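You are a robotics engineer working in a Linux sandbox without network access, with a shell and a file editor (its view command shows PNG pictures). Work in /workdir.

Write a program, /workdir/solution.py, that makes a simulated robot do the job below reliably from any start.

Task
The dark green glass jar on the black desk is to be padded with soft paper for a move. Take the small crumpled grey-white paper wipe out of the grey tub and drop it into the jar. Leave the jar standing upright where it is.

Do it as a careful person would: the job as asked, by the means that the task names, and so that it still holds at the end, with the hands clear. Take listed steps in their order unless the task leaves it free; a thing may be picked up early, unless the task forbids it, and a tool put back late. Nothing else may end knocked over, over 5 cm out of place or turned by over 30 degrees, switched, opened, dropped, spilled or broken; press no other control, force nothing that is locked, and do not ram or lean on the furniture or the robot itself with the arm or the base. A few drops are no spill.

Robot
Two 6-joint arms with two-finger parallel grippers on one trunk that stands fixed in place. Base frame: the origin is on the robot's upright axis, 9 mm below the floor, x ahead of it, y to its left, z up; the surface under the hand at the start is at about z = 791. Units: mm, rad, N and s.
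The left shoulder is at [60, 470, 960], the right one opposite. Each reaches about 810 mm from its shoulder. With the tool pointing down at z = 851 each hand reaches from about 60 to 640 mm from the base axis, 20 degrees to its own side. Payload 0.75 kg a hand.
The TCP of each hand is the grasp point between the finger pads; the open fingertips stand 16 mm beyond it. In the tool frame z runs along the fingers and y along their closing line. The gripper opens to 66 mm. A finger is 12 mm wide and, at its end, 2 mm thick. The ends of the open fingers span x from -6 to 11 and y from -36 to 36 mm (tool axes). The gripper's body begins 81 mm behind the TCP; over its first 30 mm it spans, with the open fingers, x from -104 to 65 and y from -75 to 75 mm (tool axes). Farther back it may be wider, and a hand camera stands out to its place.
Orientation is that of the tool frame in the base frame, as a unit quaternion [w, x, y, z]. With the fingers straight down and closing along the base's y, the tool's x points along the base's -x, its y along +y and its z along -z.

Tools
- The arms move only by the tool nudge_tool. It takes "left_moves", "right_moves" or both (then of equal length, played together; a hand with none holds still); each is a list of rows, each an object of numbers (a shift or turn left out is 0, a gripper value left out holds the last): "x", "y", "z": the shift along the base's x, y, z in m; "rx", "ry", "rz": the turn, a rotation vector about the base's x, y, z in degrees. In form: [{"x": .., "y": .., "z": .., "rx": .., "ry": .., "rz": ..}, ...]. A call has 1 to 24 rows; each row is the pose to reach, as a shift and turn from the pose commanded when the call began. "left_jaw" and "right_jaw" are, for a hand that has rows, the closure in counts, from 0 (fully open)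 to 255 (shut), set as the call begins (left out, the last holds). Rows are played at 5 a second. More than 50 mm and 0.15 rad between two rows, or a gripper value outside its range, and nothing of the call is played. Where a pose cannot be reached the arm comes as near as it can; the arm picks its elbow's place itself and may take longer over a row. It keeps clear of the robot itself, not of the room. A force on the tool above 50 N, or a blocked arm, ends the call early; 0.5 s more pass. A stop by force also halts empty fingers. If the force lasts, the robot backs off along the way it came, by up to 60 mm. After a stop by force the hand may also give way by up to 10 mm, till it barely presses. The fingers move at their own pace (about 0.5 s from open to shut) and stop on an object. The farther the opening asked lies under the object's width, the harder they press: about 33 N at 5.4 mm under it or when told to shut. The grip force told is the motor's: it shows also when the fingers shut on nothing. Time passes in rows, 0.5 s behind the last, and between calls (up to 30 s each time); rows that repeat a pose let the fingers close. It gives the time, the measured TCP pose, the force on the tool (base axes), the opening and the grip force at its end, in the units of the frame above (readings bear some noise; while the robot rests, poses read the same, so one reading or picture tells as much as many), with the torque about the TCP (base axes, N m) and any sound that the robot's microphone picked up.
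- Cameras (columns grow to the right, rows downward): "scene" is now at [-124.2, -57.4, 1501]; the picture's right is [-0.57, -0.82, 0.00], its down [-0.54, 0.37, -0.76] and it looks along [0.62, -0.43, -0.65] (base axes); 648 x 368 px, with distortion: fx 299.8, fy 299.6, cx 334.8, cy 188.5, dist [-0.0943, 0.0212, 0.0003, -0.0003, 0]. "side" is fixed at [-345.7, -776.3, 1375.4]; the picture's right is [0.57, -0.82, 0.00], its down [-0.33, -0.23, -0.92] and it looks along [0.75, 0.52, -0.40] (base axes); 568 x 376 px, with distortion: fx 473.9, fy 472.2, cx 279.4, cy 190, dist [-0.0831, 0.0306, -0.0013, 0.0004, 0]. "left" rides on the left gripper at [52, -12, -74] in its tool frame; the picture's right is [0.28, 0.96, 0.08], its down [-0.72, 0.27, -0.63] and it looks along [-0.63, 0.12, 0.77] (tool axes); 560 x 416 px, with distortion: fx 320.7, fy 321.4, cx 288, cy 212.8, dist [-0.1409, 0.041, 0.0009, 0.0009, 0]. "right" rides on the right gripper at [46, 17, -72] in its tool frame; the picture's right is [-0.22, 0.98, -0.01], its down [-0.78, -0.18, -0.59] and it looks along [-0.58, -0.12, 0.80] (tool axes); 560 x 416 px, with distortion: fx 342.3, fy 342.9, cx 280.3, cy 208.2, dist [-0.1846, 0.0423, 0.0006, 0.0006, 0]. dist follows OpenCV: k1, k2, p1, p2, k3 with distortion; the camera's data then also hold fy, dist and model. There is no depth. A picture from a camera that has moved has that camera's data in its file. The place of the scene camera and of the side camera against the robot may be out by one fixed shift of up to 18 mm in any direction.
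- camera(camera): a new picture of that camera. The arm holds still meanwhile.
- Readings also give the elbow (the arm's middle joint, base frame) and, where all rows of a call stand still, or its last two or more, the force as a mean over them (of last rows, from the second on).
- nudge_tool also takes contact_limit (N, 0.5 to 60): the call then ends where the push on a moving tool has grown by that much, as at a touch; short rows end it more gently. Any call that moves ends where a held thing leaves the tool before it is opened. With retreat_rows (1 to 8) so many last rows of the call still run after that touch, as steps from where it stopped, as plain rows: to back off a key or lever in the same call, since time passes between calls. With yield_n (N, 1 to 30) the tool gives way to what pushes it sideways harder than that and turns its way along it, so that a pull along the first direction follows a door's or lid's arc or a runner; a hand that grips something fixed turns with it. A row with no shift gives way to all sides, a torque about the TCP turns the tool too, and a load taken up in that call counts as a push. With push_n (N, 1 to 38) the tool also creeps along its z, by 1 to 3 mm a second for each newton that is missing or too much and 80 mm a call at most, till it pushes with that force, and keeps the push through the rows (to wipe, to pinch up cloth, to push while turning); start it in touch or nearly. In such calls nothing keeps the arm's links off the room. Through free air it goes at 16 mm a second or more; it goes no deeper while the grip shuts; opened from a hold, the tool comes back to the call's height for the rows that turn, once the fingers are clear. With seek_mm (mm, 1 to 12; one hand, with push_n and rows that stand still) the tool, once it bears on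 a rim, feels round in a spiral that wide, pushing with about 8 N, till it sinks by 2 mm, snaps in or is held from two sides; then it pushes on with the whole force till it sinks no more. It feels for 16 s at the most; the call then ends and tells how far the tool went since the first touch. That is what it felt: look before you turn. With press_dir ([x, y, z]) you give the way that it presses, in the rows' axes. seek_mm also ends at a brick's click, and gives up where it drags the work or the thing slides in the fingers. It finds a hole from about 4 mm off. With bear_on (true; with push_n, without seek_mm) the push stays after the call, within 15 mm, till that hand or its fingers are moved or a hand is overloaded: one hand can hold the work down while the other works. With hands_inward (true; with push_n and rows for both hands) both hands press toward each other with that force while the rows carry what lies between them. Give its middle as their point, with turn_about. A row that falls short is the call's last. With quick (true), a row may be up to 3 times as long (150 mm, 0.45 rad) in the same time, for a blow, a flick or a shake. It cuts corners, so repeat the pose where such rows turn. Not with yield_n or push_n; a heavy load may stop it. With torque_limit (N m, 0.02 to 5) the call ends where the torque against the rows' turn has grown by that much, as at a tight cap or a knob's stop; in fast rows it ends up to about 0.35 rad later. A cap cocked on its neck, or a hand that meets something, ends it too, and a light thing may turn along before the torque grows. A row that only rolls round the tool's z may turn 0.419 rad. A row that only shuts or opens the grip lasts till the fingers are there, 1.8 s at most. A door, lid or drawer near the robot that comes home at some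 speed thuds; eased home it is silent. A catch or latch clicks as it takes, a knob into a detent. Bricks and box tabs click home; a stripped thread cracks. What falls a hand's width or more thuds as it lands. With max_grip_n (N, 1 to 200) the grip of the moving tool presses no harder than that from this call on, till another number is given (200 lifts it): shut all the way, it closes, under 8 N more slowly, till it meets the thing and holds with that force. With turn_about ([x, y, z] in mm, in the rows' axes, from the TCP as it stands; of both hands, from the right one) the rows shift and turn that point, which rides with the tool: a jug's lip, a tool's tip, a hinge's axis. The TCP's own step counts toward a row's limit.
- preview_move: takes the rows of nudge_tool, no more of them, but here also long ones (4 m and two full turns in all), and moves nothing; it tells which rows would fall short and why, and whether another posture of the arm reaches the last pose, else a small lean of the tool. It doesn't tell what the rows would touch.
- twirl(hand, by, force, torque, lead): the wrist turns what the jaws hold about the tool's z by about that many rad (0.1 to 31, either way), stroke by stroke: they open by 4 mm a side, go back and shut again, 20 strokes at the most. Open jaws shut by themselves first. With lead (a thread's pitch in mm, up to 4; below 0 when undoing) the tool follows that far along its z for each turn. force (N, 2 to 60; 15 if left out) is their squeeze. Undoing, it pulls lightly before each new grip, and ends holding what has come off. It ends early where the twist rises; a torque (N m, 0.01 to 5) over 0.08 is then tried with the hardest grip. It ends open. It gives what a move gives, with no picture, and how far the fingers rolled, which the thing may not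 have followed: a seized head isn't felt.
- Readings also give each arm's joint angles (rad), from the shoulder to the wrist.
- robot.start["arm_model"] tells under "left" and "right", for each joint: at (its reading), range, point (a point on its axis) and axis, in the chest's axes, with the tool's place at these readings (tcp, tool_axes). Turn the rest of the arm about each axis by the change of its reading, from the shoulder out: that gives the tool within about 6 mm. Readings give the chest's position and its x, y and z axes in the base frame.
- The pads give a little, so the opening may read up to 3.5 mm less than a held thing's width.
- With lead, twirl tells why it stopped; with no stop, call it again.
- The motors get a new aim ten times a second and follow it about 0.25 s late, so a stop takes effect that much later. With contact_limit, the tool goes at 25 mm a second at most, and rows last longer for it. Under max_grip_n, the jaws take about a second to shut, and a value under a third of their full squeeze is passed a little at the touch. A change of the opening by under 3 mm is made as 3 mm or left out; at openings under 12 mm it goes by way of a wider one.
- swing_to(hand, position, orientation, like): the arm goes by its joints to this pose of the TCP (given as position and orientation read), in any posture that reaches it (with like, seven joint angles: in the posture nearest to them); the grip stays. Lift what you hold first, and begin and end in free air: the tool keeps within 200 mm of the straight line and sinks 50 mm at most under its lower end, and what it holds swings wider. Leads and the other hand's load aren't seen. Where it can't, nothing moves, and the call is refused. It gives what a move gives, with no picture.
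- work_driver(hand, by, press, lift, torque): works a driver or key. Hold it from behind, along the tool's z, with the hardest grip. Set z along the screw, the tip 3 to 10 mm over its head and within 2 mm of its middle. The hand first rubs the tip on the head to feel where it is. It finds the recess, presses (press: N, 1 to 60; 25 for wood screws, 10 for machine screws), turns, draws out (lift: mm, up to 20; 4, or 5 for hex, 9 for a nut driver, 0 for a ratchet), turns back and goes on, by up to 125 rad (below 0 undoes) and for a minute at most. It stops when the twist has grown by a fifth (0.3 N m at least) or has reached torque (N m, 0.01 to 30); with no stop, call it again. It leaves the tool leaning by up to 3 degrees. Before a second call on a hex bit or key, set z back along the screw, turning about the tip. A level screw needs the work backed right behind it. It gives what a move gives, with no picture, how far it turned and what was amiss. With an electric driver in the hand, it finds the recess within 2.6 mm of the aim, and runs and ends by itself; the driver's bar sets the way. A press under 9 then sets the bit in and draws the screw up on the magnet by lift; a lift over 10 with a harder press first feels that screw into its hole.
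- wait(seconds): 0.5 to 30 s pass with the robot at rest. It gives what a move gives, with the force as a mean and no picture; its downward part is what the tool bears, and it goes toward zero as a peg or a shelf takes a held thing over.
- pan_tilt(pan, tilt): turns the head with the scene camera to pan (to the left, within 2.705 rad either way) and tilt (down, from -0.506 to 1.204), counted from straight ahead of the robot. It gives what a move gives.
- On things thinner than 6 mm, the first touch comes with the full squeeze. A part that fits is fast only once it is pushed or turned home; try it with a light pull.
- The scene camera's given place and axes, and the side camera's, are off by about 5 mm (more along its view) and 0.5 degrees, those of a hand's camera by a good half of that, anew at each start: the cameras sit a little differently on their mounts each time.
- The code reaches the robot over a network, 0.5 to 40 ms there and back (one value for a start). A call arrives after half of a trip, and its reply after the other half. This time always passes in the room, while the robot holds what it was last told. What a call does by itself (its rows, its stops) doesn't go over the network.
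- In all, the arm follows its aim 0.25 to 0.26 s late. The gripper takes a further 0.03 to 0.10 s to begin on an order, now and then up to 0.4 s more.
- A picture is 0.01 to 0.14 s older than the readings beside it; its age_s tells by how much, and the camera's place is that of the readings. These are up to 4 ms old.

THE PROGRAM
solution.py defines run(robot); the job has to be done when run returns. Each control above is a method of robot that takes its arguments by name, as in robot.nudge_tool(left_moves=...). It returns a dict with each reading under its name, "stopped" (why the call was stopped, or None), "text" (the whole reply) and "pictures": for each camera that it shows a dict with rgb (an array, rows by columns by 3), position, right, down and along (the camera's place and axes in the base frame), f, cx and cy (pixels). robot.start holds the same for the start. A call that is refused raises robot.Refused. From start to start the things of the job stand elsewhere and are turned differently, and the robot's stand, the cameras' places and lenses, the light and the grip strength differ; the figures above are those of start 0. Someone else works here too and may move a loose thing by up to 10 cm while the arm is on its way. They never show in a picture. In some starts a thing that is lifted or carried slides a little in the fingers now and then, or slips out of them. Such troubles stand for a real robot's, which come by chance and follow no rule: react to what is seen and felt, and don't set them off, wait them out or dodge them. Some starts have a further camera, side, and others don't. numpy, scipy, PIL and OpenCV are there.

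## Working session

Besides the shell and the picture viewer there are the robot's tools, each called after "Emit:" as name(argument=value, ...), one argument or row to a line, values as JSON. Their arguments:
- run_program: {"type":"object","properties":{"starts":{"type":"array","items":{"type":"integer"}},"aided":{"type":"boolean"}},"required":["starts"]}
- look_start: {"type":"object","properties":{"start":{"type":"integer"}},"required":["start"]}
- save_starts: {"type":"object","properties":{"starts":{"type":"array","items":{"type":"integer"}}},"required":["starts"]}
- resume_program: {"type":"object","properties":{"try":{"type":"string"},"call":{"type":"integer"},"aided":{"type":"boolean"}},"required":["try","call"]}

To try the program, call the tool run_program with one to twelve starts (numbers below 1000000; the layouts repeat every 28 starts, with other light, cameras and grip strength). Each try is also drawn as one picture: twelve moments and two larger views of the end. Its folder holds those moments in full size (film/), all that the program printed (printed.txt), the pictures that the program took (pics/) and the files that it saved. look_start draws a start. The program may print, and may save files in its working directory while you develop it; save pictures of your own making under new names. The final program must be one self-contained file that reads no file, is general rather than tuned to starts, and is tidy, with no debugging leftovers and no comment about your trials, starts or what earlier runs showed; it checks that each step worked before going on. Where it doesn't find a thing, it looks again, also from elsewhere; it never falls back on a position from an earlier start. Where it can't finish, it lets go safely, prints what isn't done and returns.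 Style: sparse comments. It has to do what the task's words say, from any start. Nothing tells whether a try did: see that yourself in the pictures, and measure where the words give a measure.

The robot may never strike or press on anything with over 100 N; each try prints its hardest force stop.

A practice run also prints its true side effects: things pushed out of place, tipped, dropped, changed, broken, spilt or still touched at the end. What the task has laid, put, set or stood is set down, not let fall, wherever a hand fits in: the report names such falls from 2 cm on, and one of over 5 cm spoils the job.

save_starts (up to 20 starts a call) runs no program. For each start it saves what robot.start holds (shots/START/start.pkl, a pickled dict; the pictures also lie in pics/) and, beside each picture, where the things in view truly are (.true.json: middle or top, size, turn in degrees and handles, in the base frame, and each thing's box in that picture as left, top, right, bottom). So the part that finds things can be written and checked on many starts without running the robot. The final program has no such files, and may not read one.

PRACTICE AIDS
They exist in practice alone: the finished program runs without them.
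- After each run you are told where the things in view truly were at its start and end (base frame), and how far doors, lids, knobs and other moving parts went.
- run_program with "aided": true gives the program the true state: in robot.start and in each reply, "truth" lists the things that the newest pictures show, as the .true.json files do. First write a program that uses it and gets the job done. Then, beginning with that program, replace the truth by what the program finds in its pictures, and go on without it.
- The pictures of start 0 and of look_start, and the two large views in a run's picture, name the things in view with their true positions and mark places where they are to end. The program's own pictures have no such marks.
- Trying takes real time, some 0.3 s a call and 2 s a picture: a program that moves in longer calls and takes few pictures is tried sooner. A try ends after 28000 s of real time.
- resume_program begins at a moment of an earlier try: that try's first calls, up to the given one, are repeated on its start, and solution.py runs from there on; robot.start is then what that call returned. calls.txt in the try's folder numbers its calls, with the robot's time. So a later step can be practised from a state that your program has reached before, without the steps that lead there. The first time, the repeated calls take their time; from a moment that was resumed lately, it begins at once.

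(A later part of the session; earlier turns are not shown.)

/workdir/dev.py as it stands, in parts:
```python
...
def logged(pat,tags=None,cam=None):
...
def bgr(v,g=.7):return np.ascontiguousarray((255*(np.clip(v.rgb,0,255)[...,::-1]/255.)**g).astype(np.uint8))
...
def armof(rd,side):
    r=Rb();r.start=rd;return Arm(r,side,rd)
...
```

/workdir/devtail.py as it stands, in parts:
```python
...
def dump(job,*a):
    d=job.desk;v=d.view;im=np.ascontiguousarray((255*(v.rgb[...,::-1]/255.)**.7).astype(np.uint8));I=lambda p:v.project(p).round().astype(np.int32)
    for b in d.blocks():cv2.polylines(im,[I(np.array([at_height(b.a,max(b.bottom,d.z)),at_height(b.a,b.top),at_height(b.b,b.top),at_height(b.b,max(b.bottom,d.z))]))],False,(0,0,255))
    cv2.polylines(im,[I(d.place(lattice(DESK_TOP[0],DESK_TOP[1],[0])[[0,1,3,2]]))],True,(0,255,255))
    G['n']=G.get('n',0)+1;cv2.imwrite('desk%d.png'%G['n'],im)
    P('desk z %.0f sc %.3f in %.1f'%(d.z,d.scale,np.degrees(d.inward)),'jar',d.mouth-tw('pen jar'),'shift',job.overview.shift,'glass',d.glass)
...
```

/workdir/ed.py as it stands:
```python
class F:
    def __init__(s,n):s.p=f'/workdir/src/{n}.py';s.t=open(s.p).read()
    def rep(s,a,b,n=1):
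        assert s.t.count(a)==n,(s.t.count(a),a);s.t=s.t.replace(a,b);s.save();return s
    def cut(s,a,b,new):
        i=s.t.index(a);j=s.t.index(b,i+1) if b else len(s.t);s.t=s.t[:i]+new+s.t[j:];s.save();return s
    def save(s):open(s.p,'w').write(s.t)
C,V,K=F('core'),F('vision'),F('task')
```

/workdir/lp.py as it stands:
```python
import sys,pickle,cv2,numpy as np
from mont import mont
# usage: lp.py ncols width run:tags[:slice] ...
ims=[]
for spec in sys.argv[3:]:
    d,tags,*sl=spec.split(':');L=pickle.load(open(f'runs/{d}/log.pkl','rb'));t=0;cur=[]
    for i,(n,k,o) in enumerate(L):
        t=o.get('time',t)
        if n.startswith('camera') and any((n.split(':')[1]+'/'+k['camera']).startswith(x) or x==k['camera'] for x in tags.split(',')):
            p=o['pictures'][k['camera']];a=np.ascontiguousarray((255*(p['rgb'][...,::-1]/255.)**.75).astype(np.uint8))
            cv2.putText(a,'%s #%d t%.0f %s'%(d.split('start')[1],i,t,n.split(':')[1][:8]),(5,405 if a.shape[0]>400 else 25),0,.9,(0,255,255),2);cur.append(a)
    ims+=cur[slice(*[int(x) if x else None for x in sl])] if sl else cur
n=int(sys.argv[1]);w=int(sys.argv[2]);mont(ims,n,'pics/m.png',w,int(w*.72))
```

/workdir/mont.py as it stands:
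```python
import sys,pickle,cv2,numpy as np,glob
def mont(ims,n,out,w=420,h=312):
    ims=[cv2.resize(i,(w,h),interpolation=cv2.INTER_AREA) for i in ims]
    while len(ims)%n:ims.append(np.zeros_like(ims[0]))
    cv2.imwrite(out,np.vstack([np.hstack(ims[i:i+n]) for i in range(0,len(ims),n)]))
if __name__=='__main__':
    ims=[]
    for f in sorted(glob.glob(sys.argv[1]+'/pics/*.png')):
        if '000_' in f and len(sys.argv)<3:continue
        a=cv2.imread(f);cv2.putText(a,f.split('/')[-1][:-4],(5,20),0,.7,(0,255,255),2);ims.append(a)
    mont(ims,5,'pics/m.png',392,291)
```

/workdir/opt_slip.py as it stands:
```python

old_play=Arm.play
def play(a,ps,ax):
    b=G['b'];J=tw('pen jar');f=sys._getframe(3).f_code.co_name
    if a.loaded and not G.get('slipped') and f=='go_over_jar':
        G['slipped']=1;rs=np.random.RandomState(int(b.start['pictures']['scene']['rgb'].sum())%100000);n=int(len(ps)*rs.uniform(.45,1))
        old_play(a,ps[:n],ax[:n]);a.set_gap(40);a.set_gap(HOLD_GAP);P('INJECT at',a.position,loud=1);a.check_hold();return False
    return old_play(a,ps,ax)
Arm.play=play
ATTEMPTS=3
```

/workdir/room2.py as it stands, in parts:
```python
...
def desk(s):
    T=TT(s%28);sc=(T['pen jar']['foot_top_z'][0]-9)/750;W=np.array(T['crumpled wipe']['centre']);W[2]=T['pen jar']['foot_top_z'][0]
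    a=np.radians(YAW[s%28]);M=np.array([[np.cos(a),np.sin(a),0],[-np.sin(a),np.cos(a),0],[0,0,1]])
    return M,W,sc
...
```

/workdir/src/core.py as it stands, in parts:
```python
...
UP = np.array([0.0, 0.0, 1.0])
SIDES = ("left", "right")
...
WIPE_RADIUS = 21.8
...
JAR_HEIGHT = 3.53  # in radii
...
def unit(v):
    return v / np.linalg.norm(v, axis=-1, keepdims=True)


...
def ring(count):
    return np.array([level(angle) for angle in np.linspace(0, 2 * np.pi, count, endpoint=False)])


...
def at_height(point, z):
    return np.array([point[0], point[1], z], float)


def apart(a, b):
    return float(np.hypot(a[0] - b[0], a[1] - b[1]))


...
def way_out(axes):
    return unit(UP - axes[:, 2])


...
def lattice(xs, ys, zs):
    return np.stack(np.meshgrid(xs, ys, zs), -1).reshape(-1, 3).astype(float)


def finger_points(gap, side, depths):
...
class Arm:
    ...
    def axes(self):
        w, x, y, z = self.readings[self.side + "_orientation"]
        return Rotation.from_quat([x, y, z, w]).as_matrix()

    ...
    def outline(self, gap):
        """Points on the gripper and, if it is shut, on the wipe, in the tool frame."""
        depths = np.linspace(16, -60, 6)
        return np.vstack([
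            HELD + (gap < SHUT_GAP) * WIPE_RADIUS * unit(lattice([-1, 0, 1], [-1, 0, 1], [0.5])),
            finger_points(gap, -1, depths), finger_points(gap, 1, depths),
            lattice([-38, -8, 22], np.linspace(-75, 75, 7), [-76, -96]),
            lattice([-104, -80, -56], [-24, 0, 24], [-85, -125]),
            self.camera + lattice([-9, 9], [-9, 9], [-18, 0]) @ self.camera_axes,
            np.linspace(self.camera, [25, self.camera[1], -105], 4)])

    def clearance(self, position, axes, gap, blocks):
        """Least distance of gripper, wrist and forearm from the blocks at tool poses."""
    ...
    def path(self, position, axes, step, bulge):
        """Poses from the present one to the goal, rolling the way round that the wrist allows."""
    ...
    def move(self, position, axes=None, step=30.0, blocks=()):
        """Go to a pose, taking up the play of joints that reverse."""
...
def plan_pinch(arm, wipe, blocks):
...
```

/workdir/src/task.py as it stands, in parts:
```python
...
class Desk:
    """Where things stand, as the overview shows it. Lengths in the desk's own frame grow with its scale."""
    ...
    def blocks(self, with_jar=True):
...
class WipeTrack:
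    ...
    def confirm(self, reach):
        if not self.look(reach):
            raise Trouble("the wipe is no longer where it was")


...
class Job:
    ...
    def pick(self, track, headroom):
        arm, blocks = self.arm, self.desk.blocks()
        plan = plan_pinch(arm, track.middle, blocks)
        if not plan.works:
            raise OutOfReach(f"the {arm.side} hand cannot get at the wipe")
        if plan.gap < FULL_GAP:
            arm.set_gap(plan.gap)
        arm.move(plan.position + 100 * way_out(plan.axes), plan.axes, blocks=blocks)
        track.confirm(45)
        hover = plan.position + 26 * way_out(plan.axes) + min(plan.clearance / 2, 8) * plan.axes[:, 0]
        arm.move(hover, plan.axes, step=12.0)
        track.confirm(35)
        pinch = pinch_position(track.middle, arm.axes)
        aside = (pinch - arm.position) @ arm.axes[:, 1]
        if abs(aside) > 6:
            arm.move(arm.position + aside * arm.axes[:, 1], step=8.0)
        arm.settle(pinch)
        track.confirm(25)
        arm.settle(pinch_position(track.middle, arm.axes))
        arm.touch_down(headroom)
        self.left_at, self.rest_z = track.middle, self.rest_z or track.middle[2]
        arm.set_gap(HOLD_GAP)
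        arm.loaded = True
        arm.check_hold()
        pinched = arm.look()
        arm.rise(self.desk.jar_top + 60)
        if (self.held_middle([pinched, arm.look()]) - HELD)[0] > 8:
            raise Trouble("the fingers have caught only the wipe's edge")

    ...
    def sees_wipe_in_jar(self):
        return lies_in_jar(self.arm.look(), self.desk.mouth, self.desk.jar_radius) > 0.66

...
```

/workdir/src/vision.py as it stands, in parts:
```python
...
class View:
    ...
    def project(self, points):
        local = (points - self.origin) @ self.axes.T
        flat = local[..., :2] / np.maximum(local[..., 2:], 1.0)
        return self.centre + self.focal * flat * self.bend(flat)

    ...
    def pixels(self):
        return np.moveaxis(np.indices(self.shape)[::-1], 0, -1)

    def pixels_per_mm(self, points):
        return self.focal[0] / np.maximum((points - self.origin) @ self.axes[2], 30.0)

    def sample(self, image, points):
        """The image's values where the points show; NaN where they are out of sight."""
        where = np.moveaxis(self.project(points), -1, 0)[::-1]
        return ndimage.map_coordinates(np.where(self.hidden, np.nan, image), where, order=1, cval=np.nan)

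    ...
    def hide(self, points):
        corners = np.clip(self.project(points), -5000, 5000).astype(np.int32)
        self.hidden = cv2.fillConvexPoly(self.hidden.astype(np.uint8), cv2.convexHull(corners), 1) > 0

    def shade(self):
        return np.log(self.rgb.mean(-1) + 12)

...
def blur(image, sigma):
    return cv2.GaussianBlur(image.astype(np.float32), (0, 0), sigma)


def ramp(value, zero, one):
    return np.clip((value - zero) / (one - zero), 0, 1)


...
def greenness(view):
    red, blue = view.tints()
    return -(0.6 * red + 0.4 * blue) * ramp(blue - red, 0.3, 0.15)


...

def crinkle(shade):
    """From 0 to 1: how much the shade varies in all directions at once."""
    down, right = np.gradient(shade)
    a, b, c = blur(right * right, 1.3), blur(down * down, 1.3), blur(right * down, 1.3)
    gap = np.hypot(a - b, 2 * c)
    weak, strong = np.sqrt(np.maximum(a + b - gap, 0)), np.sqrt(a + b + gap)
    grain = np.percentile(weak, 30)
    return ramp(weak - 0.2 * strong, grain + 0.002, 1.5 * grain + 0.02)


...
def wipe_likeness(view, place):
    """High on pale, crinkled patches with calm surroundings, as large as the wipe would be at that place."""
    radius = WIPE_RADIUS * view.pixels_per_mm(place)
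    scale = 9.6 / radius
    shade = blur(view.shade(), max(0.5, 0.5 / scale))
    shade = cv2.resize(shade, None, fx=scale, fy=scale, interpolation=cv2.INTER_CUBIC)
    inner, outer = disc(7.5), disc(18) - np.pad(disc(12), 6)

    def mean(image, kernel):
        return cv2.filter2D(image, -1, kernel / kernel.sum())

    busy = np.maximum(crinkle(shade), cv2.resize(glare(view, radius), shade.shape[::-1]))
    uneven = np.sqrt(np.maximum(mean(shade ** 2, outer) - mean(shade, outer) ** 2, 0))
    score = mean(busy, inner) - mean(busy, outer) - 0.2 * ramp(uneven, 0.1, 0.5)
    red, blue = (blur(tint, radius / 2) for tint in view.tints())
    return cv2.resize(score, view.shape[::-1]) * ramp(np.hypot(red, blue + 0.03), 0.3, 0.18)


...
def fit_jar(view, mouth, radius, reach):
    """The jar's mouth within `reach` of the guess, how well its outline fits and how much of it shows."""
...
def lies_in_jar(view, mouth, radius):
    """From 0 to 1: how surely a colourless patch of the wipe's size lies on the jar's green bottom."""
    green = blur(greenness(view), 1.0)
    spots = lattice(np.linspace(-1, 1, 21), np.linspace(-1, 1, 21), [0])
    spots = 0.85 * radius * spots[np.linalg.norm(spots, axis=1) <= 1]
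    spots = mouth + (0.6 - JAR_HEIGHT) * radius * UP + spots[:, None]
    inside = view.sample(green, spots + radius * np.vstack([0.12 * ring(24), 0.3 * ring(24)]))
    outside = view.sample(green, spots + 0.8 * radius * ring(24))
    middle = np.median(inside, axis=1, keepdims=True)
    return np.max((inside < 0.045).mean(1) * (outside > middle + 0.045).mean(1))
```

```bash
cd /workdir && grep "look\|TROUBLE\|pinch\|touch" runs/025_start16/out.txt | cut -c1-110 | head -24; echo; awk '/INJECT/{p=1} p' runs/025_start25/out.txt | awk '$1>75 && $1<118' | cut -c1-150; grep inside runs/025_start2/out.txt; python lp.py 5 384 025_start16:inspect/l,pick:0:10 025_start25:pick:-5: 025_start2:centre,sees:-5:
```

```text
12 look True 1 [ 1.2  7.4 -7.8] m0.6 tool [-105.7   29.6  225. ]
14 look True 2 [-1.8  6.1 -4.9] m0.9 tool [-75.4 -22.5 172.5]
15 look True 3 [-1.5  9.5 -5. ] m0.8 tool [-57.5  60.1 147.7]
15 pinch [-11.  45.  -0.] 66.0 clr 23
21 look False 3 [-1.5  9.5 -5. ] m-1.0 tool [ 47.7  -2.9 105.8]
21 TROUBLE Trouble('the wipe is no longer where it was')
34 look True 1 [-0.3  8.5 -7.2] m0.4 tool [-106.7   34.   219.8]
36 look True 2 [-1.9  7.8 -4. ] m0.8 tool [-76.9 -20.  164.5]
37 look True 3 [-0.6  9.  -4.3] m0.8 tool [-60.4  60.5 147.4]
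37 pinch [-11.  48.   0.] 66.0 clr 18
43 look False 3 [-0.6  9.  -4.3] m-1.0 tool [ 48.1  -3.2 103.9]
43 TROUBLE Trouble('the wipe is no longer where it was')
56 look True 1 [-2.   8.8 -6.6] m0.3 tool [-106.9   34.4  218.3]
58 look True 2 [-3.5  8.8 -3.8] m0.7 tool [-71.5 -20.6 168.9]
59 look True 3 [-2.5 10.  -3.7] m0.8 tool [-61.8  59.5 146.1]
59 pinch [-41.  35.   0.] 66.0 clr 16
64 look True 3 [-2.5 10.  -3.7] m-1.0 tool [ 34.8   0.8 107.3]
66 look True 4 [-0.3  7.6 -5.2] m0.9 tool [ 0.7 -0.9 40.5]
68 look True 5 [-1.2  7.  -4.4] m0.9 tool [10.5 -1.6 14.5]
80 touch [-6 -8 -10 -10 -10 -10 -10^ -10^ -11^ -11^ -11^ -10^ -10^ -10^ -10^ -7^]
112 TROUBLE Trouble('the wipe is not seen in the jar')
112 pinch [-43.  35.   0.] 66.0 clr 20

76 grip 66.0 65.8 0.0
80   mv r [ 373.5 -160.3  927.6] err [-2.1 -5.1 -5. ] F14/-0 g 65.8 0.1 
80 look True 1 [ -9.1 -16.9  -6.5] m0.1 tool [-92.4 -18.3 208.8]
81   mv r [ 417.9 -178.8  872.5] err [-1.5 -0.  -0.9] F15/1 g 65.8 0.1 
81 look True 2 [-8.8 -7.  -4.8] m0.8 tool [-75.2  28.1 156.1]
83   mv r [ 378.  -103.3  849.2] err [0.7 0.2 0.3] F18/-0 g 65.8 0.1 
83 look True 3 [ -2.  -13.7   2.1] m1.4 tool [-52.9 -64.  126.5]
83 pinch [82. 10.  0.] 66.0 clr 12
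85   mv r [ 464.9 -117.   843.4] err [-0.7  1.2 -2.9] F21/0 g 65.8 0.0 
85 look True 4 [-7.8 -4.5  0.2] m1.1 tool [  6.8   4.5 117.1]
86   mv r [ 465.  -116.5  768.6] err [-2.6 -4.  -3.5] F5/4 g 65.8 0.1 
86 look True 5 [-2.1 -5.1 -0.2] m1.0 tool [-12.8  -1.6  43.9]
88   mv r [466.2 -99.7 742. ] err [ 1.2 -0.5 -3.9] F22/4 g 65.8 0.0 
88 look True 6 [-0.2 -8.3  1.9] m1.4 tool [ 5.9 -1.2 11.3]
89   mv r [ 468.1 -102.8  744. ] err [-0.5 -0.5 -5.2] F23/-9 g 65.8 0.0 
107 touch [-6 -6 -6 -7 -7 -7 -7 -9 -12 -16 -18 -18 -18 -18^ -18^ -18^ -18^ -18^ -18^ -18^ -18^ -18^ -17^ -15^ -12^]
108 MOVED grey parts tub [361.0, -166.0, 746.0] [347.0, -164.0, 746.0]
108 grip 11.0 12.9 4.2
110 MOVED grey parts tub [347.0, -164.0, 746.0] [343.0, -163.0, 752.0]
110   mv r [ 463.9 -109.5  752.3] err [-1.  -0.2 -4.9] F10/-10 g 12.9 4.8 
112 MOVED grey parts tub [343.0, -163.0, 752.0] [344.0, -150.0, 805.0]
112   mv r [ 463.6 -115.4  827.2] err [5.8 7.3 4. ] F11/-11 g 12.6 8.0 
113 MOVED grey parts tub [344.0, -150.0, 805.0] [314.0, -178.0, 863.0]
113   mv r [ 431.9 -141.2  883.1] err [6.4 3.9 9.6] F21/-4 g 12.6 7.4 
113 edge 2.0 q 0.08
113 release [ 10.  48. 180.] clr 29
116 MOVED grey parts tub [314.0, -178.0, 864.0] [421.0, -141.0, 755.0]
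116 STOP go_over_jar stopped in row 8 (right hand): the held thing left the tool; the commanded pose is now the
117 grip 5.0 4.5 0.0
117 TROUBLE Slipped('the wipe is not in the fingers')
117 pinch [41. 10.  0.] 66.0 clr 41
66 inside 0.62
68 inside 0.69
```

View /workdir/pics/m.png

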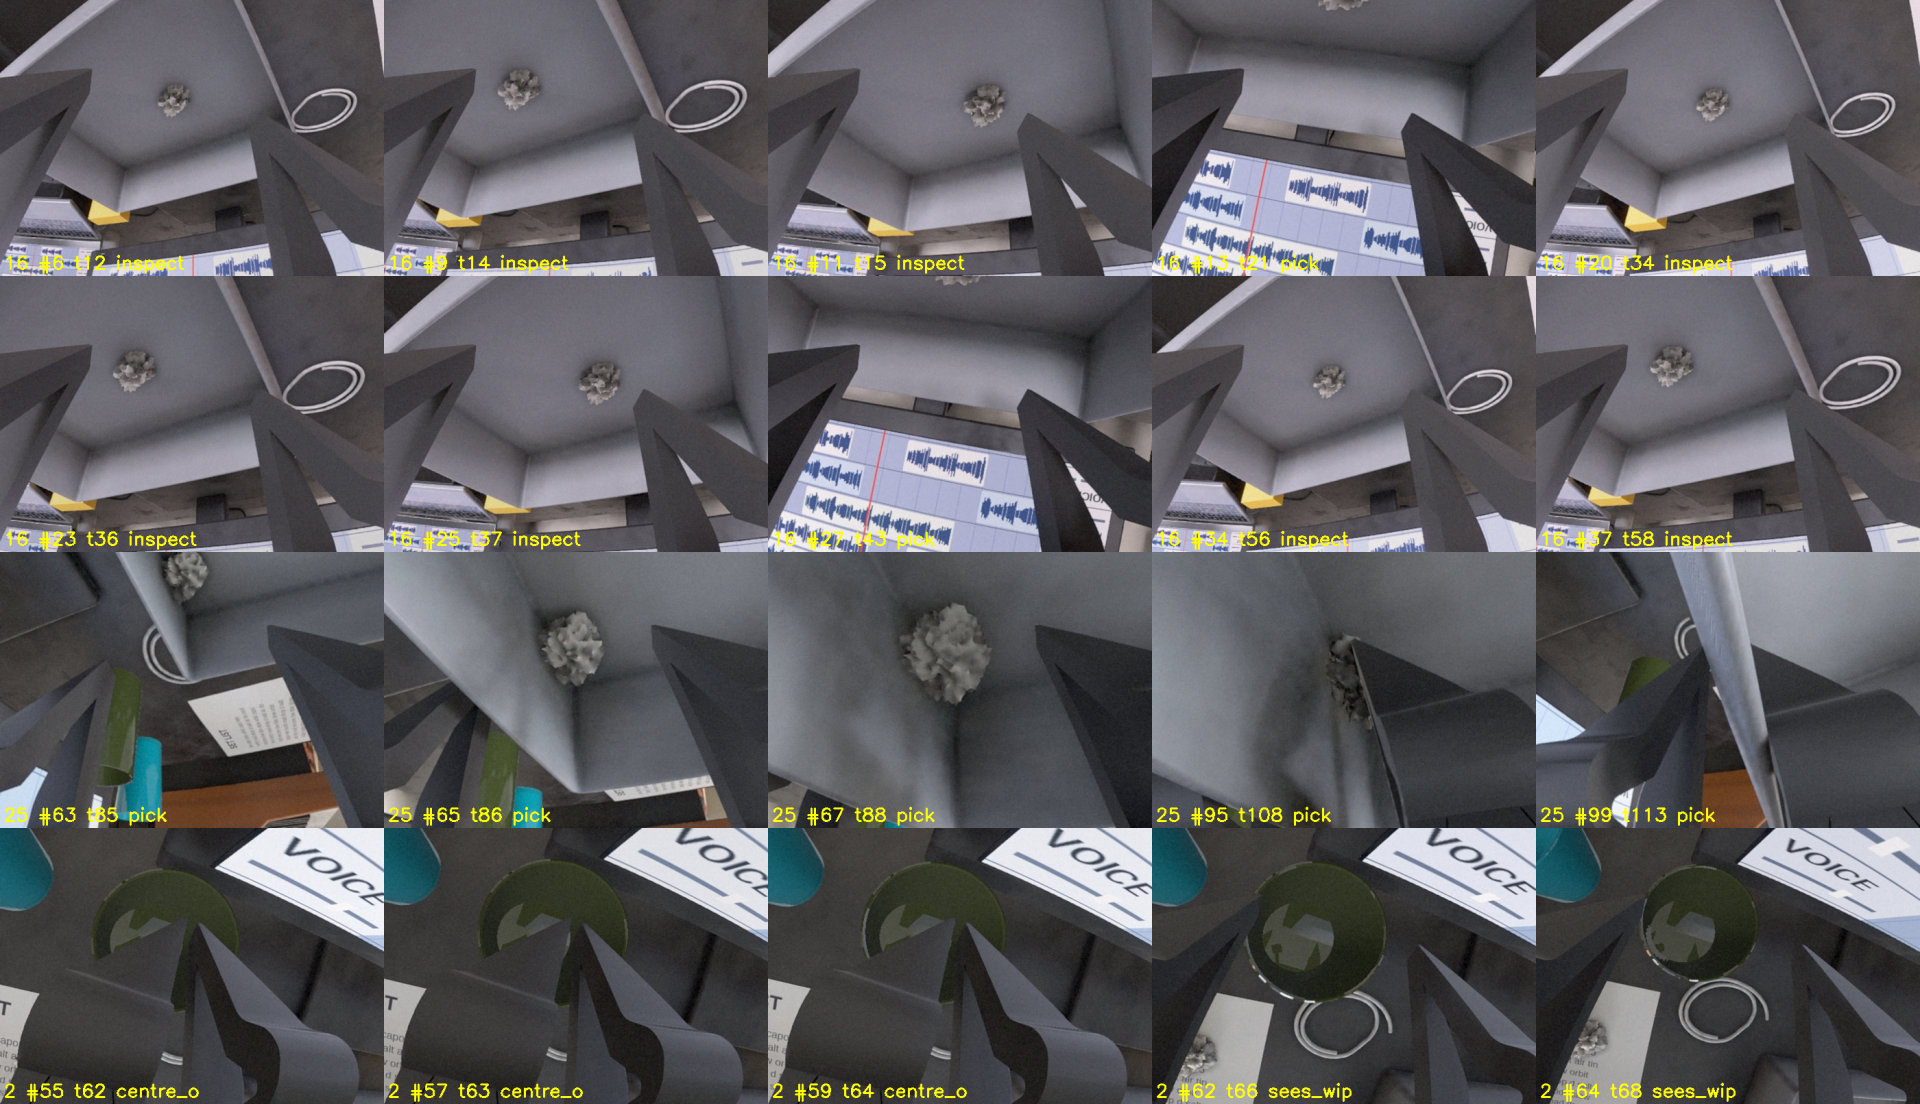

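```bash
cd /workdir && cat > v18.py <<'E'
exec(open('dev.py').read())
S=[]
for f in sorted(glob.glob('runs/0[0-9]*/log.pkl')):
    run=f.split('/')[1]
    try:G=list(logged(run,None,'hand'))
    except Exception as e:continue
    for s,tag,c,p,T,rd in G:
        if not tag.startswith(('sees','open_over','drop','release')) or rd[c+'_opening']<40:continue
        L=None;j=T['pen jar'];m=np.array(j['centre'][:2]+[j['foot_top_z'][1]]);r=(m[2]-j['foot_top_z'][0])/JAR_HEIGHT
        v=View(p);a=armof(rd,c)
        for sd in(-1,1):v.hide(a.position+finger_points(a.gap,sd,[16,-10,-35,-50])@a.axes.T)
        m2,fit,shown=fit_jar(v,m,r,25);w=np.array(T['crumpled wipe']['centre'])
        S.append((run,v,m2,r,apart(w,m)<30 and w[2]<m[2]-50))
pickle.dump(S,open('jar_set.pkl','wb'));print(len(S),sum(x[-1] for x in S))
E
cat > v19.py <<'E'
exec(open('dev.py').read())
S=pickle.load(open('jar_set.pkl','rb'));R=[]
for run,v,m,r,y in S:
    q=lies_in_jar(v,m,r);b=m-(JAR_HEIGHT-.6)*r*UP;k=44/(r*v.pixels_per_mm(b));c=cv2.warpAffine(bgr(v,.8),np.c_[k*np.eye(2),60-k*v.project(b)],(120,120))
    cv2.putText(c,'%s %.2f'%(run[1:3]+'/'+run.split('start')[1],q),(2,12),0,.42,(0,255,0) if y else (0,0,255));R.append((y,q,c))
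P=sorted([x for x in R if x[0]],key=lambda x:x[1]);N=sorted([x for x in R if not x[0]],key=lambda x:-x[1])
ims=[x[2] for x in N[:30]];n=15;ims+=[ims[0]*0]*(-len(ims)%n);ims+=[x[2] for x in P[:30]+P[30::3][:30]];ims+=[ims[0]*0]*(-len(ims)%n)
cv2.imwrite('pics/m.png',np.vstack([np.hstack(ims[i:i+n]) for i in range(0,len(ims),n)]))
E
python v18.py && python v19.py
```

```text
72 50
```

View /workdir/pics/m.png

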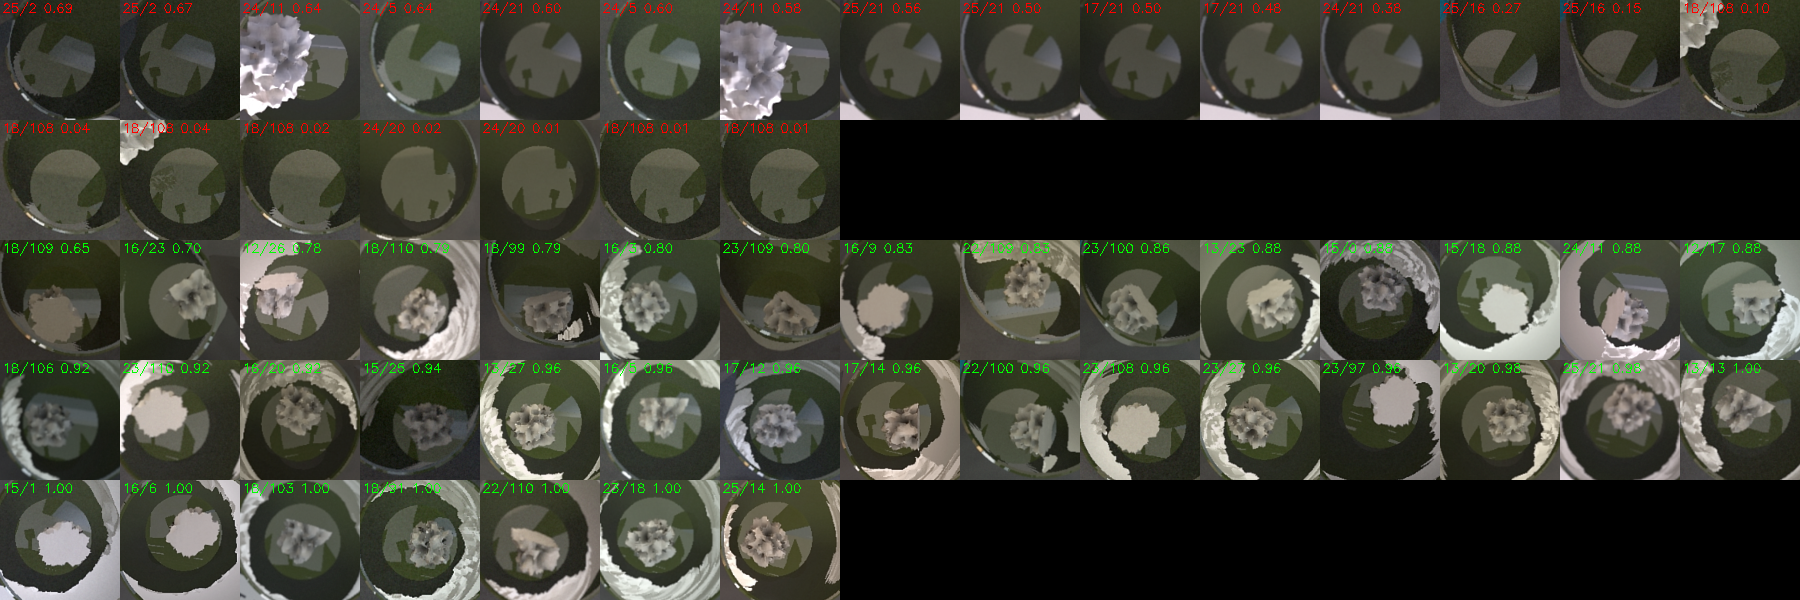

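```bash
cd /workdir && cat > v20.py <<'E'
exec(open('dev.py').read())
S=pickle.load(open('jar_set.pkl','rb'));R=[]
for run,view,mouth,radius,y in S:
    green = blur(greenness(view), 1.0);shade=blur(view.shade(),1.0)
    spots = lattice(np.linspace(-1, 1, 21), np.linspace(-1, 1, 21), [0])
    spots = 0.85 * radius * spots[np.linalg.norm(spots, axis=1) <= 1]
    spots = mouth + (0.6 - JAR_HEIGHT) * radius * UP + spots[:, None]
    I=spots + radius * np.vstack([0.12 * ring(24), 0.3 * ring(24)]);O=spots + 0.8 * radius * ring(24)
    inside = view.sample(green, I);outside = view.sample(green, O)
    middle = np.median(inside, axis=1, keepdims=True)
    sc=(inside < 0.045).mean(1) * (outside > middle + 0.045).mean(1);b=np.argmax(sc)
    si,so=view.sample(shade,I[b]),view.sample(shade,O[b])
    r=WIPE_RADIUS*view.pixels_per_mm(spots[b,0]);k=9.6/r;cr=cv2.resize(crinkle(cv2.resize(blur(view.shade(),.5/k),None,fx=k,fy=k,interpolation=2)),view.shape[::-1])
    R.append((y,sc[b],middle[b,0],np.median(si)-np.nanmedian(so),np.median(si)-np.nanpercentile(so,15),view.sample(cr,I[b]).mean(),run))
for x in sorted(R,key=lambda x:(x[0],x[5])):
    if not x[0] and x[1]>.2 or x[0] and (x[5]<.8 or x[1]<.8):print('%d sc %.2f green %.3f step %.2f dark %.2f crinkle %.2f %s'%x)
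E
python v20.py
```

```text
0 sc 0.69 green 0.027 step 0.73 dark 0.96 crinkle 0.28 025_start2
0 sc 0.67 green 0.027 step 0.69 dark 0.97 crinkle 0.35 025_start2
0 sc 0.60 green 0.037 step 0.63 dark 0.94 crinkle 0.44 024_start21
0 sc 0.50 green 0.048 step 0.62 dark 0.89 crinkle 0.45 025_start21
0 sc 0.56 green 0.042 step 0.60 dark 0.93 crinkle 0.47 025_start21
0 sc 0.38 green 0.050 step 0.62 dark 0.90 crinkle 0.49 024_start21
0 sc 0.64 green 0.033 step 0.71 dark 0.95 crinkle 0.51 024_start5
0 sc 0.48 green 0.046 step 0.58 dark 0.89 crinkle 0.52 017_start21
0 sc 0.50 green 0.039 step 0.53 dark 0.85 crinkle 0.52 017_start21
0 sc 0.27 green 0.047 step 0.24 dark 0.92 crinkle 0.55 025_start16
0 sc 0.60 green 0.034 step 0.63 dark 0.92 crinkle 0.58 024_start5
0 sc 0.58 green -0.002 step 0.58 dark 1.01 crinkle 0.92 024_start11
0 sc 0.64 green -0.003 step 0.47 dark 1.36 crinkle 1.00 024_start11
1 sc 0.96 green 0.006 step 1.36 dark 1.47 crinkle 0.14 023_start97
1 sc 0.88 green 0.013 step 1.16 dark 1.46 crinkle 0.19 015_start18
1 sc 1.00 green 0.008 step 1.01 dark 1.51 crinkle 0.19 018_start100
1 sc 1.00 green 0.002 step 1.37 dark 1.68 crinkle 0.19 022_start97
1 sc 1.00 green 0.008 step 1.22 dark 1.49 crinkle 0.20 018_start101
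1 sc 0.96 green 0.002 step 1.31 dark 1.54 crinkle 0.22 023_start108
1 sc 1.00 green 0.006 step 1.34 dark 1.62 crinkle 0.27 015_start1
1 sc 0.83 green 0.013 step 0.95 dark 1.30 crinkle 0.27 016_start9
1 sc 0.65 green 0.022 step 0.53 dark 1.27 crinkle 0.33 018_start109
1 sc 0.92 green 0.003 step 1.16 dark 1.36 crinkle 0.38 023_start110
1 sc 1.00 green -0.010 step 1.26 dark 1.54 crinkle 0.41 016_start6
1 sc 1.00 green 0.007 step 1.10 dark 1.38 crinkle 0.80 018_start97
1 sc 0.70 green 0.007 step 0.63 dark 0.72 crinkle 0.94 016_start23
1 sc 0.79 green 0.020 step 0.32 dark 1.00 crinkle 0.94 018_start110
1 sc 0.80 green 0.010 step 0.51 dark 1.04 crinkle 0.95 016_start3
1 sc 0.79 green 0.011 step 0.53 dark 0.94 crinkle 0.95 018_start99
1 sc 0.78 green 0.012 step 0.68 dark 0.90 crinkle 0.99 012_start26
```

```bash
cd /workdir && grep -c "def coarse_shade" src/vision.py; cat > e10.py <<'E'
from ed import *
V.rep('''def crinkle(shade):''','''def shade_at_scale(view, radius):
    """The shade, resampled so that this radius is always the same number of pixels."""
    scale = 9.6 / radius
    shade = blur(view.shade(), max(0.5, 0.5 / scale))
    return cv2.resize(shade, None, fx=scale, fy=scale, interpolation=cv2.INTER_CUBIC)


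def crinkle(shade):''')
V.rep('''    scale = 9.6 / radius
    shade = blur(view.shade(), max(0.5, 0.5 / scale))
    shade = cv2.resize(shade, None, fx=scale, fy=scale, interpolation=cv2.INTER_CUBIC)
''','''    shade = shade_at_scale(view, radius)
''')
V.rep('''    """From 0 to 1: how surely a colourless patch of the wipe's size lies on the jar's green bottom."""
    green = blur(greenness(view), 1.0)
    spots = lattice(np.linspace(-1, 1, 21), np.linspace(-1, 1, 21), [0])
    spots = 0.85 * radius * spots[np.linalg.norm(spots, axis=1) <= 1]
    spots = mouth + (0.6 - JAR_HEIGHT) * radius * UP + spots[:, None]
    inside = view.sample(green, spots + radius * np.vstack([0.12 * ring(24), 0.3 * ring(24)]))
    outside = view.sample(green, spots + 0.8 * radius * ring(24))
    middle = np.median(inside, axis=1, keepdims=True)
    return np.max((inside < 0.045).mean(1) * (outside > middle + 0.045).mean(1))
''','''    """From 0 to 1: how surely a colourless patch of the wipe's size lies on the jar's green bottom.

    It has to be crinkled or brighter than what the glass mirrors."""
    bottom = mouth + (0.6 - JAR_HEIGHT) * radius * UP
    spots = lattice(np.linspace(-1, 1, 21), np.linspace(-1, 1, 21), [0])
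    spots = bottom + 0.85 * radius * spots[np.linalg.norm(spots, axis=1) <= 1, None]
    core, rim = spots + radius * np.vstack([0.12 * ring(24), 0.3 * ring(24)]), spots + 0.8 * radius * ring(24)
    green, shade = blur(greenness(view), 1.0), blur(view.shade(), 1.0)
    busy = cv2.resize(crinkle(shade_at_scale(view, WIPE_RADIUS * view.pixels_per_mm(bottom))), view.shape[::-1])
    inside, outside = view.sample(green, core), view.sample(green, rim)
    colourless = (inside < 0.045).mean(1) * (outside > np.median(inside, axis=1, keepdims=True) + 0.045).mean(1)
    brighter = np.median(view.sample(shade, core), axis=1) - np.sort(view.sample(shade, rim))[:, 3]
    papery = np.maximum(ramp(brighter, 0.95, 1.25), ramp(view.sample(busy, core).mean(1), 0.55, 0.85))
    return np.max(colourless * np.nan_to_num(papery))
''')
E
python e10.py; cat > v21.py <<'E'
exec(open('dev.py').read())
S=pickle.load(open('jar_set.pkl','rb'));R=[(y,round(float(lies_in_jar(v,m,r)),2),run) for run,v,m,r,y in S]
print('neg',sorted([x[1:] for x in R if not x[0]])[::-1][:8]);print('pos',sorted([x[1:] for x in R if x[0]])[:8])
E
python v21.py
```

```text
0
neg [(0.64, '024_start11'), (0.58, '024_start11'), (0.32, '024_start5'), (0.26, '025_start2'), (0.22, '025_start2'), (0.22, '024_start5'), (0.11, '025_start16'), (0.06, '018_start108')]
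pos [(0.65, '018_start109'), (0.7, '016_start23'), (0.78, '012_start26'), (0.79, '018_start110'), (0.79, '018_start99'), (0.8, '016_start3'), (0.8, '023_start109'), (0.83, '016_start9')]
```

```bash
cd /workdir && cat > e11.py <<'E'
from ed import *
K.rep("self.desk.jar_radius) > 0.66","self.desk.jar_radius) > 0.5")
C.rep('''"""Points on the gripper and, if it is shut, on the wipe, in the tool frame."""''','''"""Points on the gripper, between its fingers and, if it is shut, on the wipe, in the tool frame."""''')
C.rep('''            finger_points(gap, -1, depths), finger_points(gap, 1, depths),
''','''            finger_points(gap, -1, depths), finger_points(gap, 1, depths),
            lattice([2], np.linspace(-0.4, 0.4, 7) * gap, [16]),
''')
K.rep('''        arm.move(plan.position + 100 * way_out(plan.axes), plan.axes, blocks=blocks)
        track.confirm(45)
''','''        entry = plan.position + 100 * way_out(plan.axes)
        lookout = entry - plan.axes[:, 2] * [70, 70, 0]
        is_free = arm.clearance(lookout, plan.axes, plan.gap, blocks) > 12
        arm.move(lookout if is_free else entry, plan.axes, blocks=blocks)
        track.confirm(45)
        if apart(arm.position, entry) > 20:
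            arm.move(entry, plan.axes, step=15.0)
''')
E
python e11.py; cat pc2.py | head -50
```

```text
exec(open('plancheck.py').read().split("if __name__")[0])
for s in (19,18,10,25,17,23,26,6,14):
    r=Rb();r.start=pickle.load(open(f'shots/{s}/start.pkl','rb'));T=TT(s);f,tub,mon=world(s)
    j=T['pen jar'];J=at_height(j['centre'],j['foot_top_z'][1]+18);W=np.array(T['crumpled wipe']['centre']);y=np.radians(YAW[s])
    a=Arm(r,'right' if s in(0,20,23) else 'left',dict(r.start))
    rack=Block(f(175,505,0),f(500,505,0),50,J[2]+300)
    p=plan_release(a,J,np.array([3,0,9.]),y,[mon,rack])
    e=lambda p:(Rotation.from_matrix(p.axes).as_euler('ZYZ',degrees=True)*[1,-1,1]+[-YAW[s],180,0]).round()
    print(s,'drop',e(p),'clr %.0f syn %.0f res %.2f'%(p.clearance,synth(s,p.position+a.outline(66)@p.axes.T),a.reserve(p.position,p.axes)))
    if s in(19,18,10,25):
        for d in(0,-25,-50,-75):
            print(d,[ '%.1f/%.0f'%(q.cost,q.clearance) for l in(-20,0,20,40,60,180,210,240) for q in[plan_pinch(a,f(d,l,17),W[2]-14,tub+[mon])]])
        b=Arm(r,'right',dict(r.start));print([ '%.1f/%.0f'%(q.cost,q.clearance) for l in(-20,0,20,40,60,180,210,240) for q in[plan_pinch(b,f(0,l,17),W[2]-14,tub+[mon])]])
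```

```bash
cd /workdir && cat > pc3.py <<'E'
exec(open('dev.py').read())
import os
from multiprocessing import Pool
def load():
    D={}
    for f in sorted(glob.glob('runs/0[12]*/log.pkl'),reverse=True):
        s=int(f.split('start')[1].split('/')[0])%28
        if s in D:continue
        L=pickle.load(open(f,'rb'));p=None
        for n,k,o in L[1:]:
            if n=='camera:survey':p=o['pictures']['scene']
            if n=='camera:inspect':break
        try:Desk(View(p));D[s]=(L[0][2],p)
        except Exception:pass
    return D
if not os.path.exists('desks.pkl'):pickle.dump(load(),open('desks.pkl','wb'))
D=pickle.load(open('desks.pkl','rb'))
def one(s):
    rd,p=D[s];d=Desk(View(p));B=d.blocks();u,v=d.tub[1]-d.tub[0],d.tub[3]-d.tub[0];lu,lv=np.linalg.norm(u),np.linalg.norm(v);m=22;out=[];ok=[]
    for name,pts in(('near',[(m,lv*x) for x in(.25,.5,.75)]),('left',[(lu*x,lv-m) for x in(.25,.5,.75)]),('far',[(lu-m,lv*x) for x in(.25,.5,.75)]),('outL',[(lu*x,lv+m) for x in(.25,.5,.75)]),('cornL',[(m,lv-m),(lu-m,lv-m)])):
        o=[]
        for a,b in pts:
            w=at_height(d.tub[0]+a*unit(u)+b*unit(v),d.wipe_z);P=[plan_pinch(armof(rd,sd),w,B) for sd in SIDES];c=max(q.clearance for q in P);o.append('%3.0f'%max(c,-9));ok.append(any(q.works for q in P))
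        out.append(name+''.join(o))
    return '%2d '%s+' | '.join(out),ok
if __name__=='__main__':
    R=Pool(4).map(one,sorted(D))
    for r in R:print(r[0])
    print(np.mean([r[1] for r in R],0))
E
time python pc3.py
```

```text
 0 near 15 17 18 | left  4 12  4 | far  5 11  7 | outL 12 14 18 | cornL  4  5
 1 near 18 11 17 | left 10 12  5 | far  7 10  8 | outL 18 12 11 | cornL  5  4
 2 near 17 10 14 | left  9 13  4 | far  6 10  8 | outL 17 14  9 | cornL  4  4
 3 near -1  0  4 | left 12 14  3 | far -9 -9 -2 | outL 14 11 11 | cornL  4  3
 4 near -9  0  4 | left  4  5  3 | far -9 -9 -2 | outL 10 11 12 | cornL  4  2
 5 near 15 12 13 | left  5 14  5 | far  6 11  7 | outL 17 14  8 | cornL  4  4
 6 near 12 14 15 | left 16 17 14 | far  9 14  9 | outL 12 10 13 | cornL  4  4
 7 near 13 17 12 | left 13 14 11 | far  4 11  8 | outL 14 10 12 | cornL  4  4
 8 near -2  1  4 | left  9  8  4 | far -9 -9 -1 | outL 14 10 13 | cornL  5  1
 9 near 10 17 10 | left 15 12  5 | far  9 13  7 | outL 13 11 11 | cornL  5  3
10 near 13 12 18 | left  5 11  5 | far  4 10  4 | outL  9 13 10 | cornL  5  2
11 near 13 14 15 | left 10  9  4 | far  7 14  7 | outL 14  9 13 | cornL  5  4
12 near 13 17 13 | left 11 18  4 | far  5 14  4 | outL 12 14 13 | cornL  4  5
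13 near  0  4 12 | left 11 17  4 | far -9 -3  3 | outL 12  9 14 | cornL  4  3
14 near 16 16 15 | left 17 14 13 | far  9 12  4 | outL 14 10 11 | cornL  4  4
15 near 12  6  9 | left 13 11  4 | far  3 -2  6 | outL 13 10 11 | cornL  4  4
16 near 12  5  4 | left  5  5  3 | far  2 -9 -9 | outL 13 11  8 | cornL  4  2
17 near 15 17 17 | left 15 14 14 | far  4  9  4 | outL 12 12 10 | cornL  4  5
18 near 15 15 11 | left  4 12  4 | far  8 13  7 | outL 11 17 10 | cornL  4  4
19 near 11 16 11 | left  4 11  4 | far  4 10  4 | outL 12 18 13 | cornL  4  3
20 near 11 16 18 | left 15 11  4 | far  7 11  5 | outL 16 18 16 | cornL  4  4
21 near  2 13 13 | left 17 13 11 | far -9  3  6 | outL 14 11 11 | cornL  4  4
22 near 14 17 15 | left 14 16  9 | far  9 13  9 | outL 11  9 13 | cornL  5  4
24 near 19 13 16 | left  9 17  5 | far  4 10  7 | outL 10 13 11 | cornL  4  4
25 near 14 16 12 | left  5 13  5 | far  9 12  7 | outL 11 17  9 | cornL  4  4
26 near 15 14 18 | left  5 10  4 | far  5  9  4 | outL 15 14 11 | cornL  5  4
27 near 17 11 14 | left 12 13  5 | far  8 11  6 | outL  9 13 10 | cornL  4  4
[0.8 0.9 1.  1.  1.  0.9 0.7 0.7 0.8 1.  1.  1.  1.  0.6]
real	3m29.120s
user	4m31.102s
sys	0m29.855s
```

```bash
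cd /workdir && grep -n "0.4, 0.4, 7" src/core.py; sed -i 's/np.linspace(-0.4, 0.4, 7) \* gap/np.linspace(-0.45, 0.45, 15) * gap/' src/core.py && sed -i 's/Pool(4).map(one,sorted(D))/list(map(one,[1,14,25,21]))/' pc3.py && time python pc3.py; python build.py dev opt_slip.py && python mock.py 016_start9 | tail -3
```

```text
228:            lattice([2], np.linspace(-0.4, 0.4, 7) * gap, [16]),
 1 near 18 11 17 | left 10 12  4 | far  7 10  8 | outL 18 12 11 | cornL -0  0
14 near 16 16 15 | left 17 14 13 | far  9 12  7 | outL 14 10 11 | cornL -0 -1
25 near 14 16 12 | left  3 13  0 | far  9 12  7 | outL 11 17  9 | cornL -0  0
21 near -0 13 13 | left 17 13 11 | far -9  1  6 | outL 14 11 11 | cornL -0 -0
[0.8 1.  1.  0.8 1.  0.8 0.8 0.8 1.  1.  1.  1.  0.  0. ]
built 1311
The wipe is in the jar.
real	0m30.006s
user	0m27.390s
sys	0m2.610s
```

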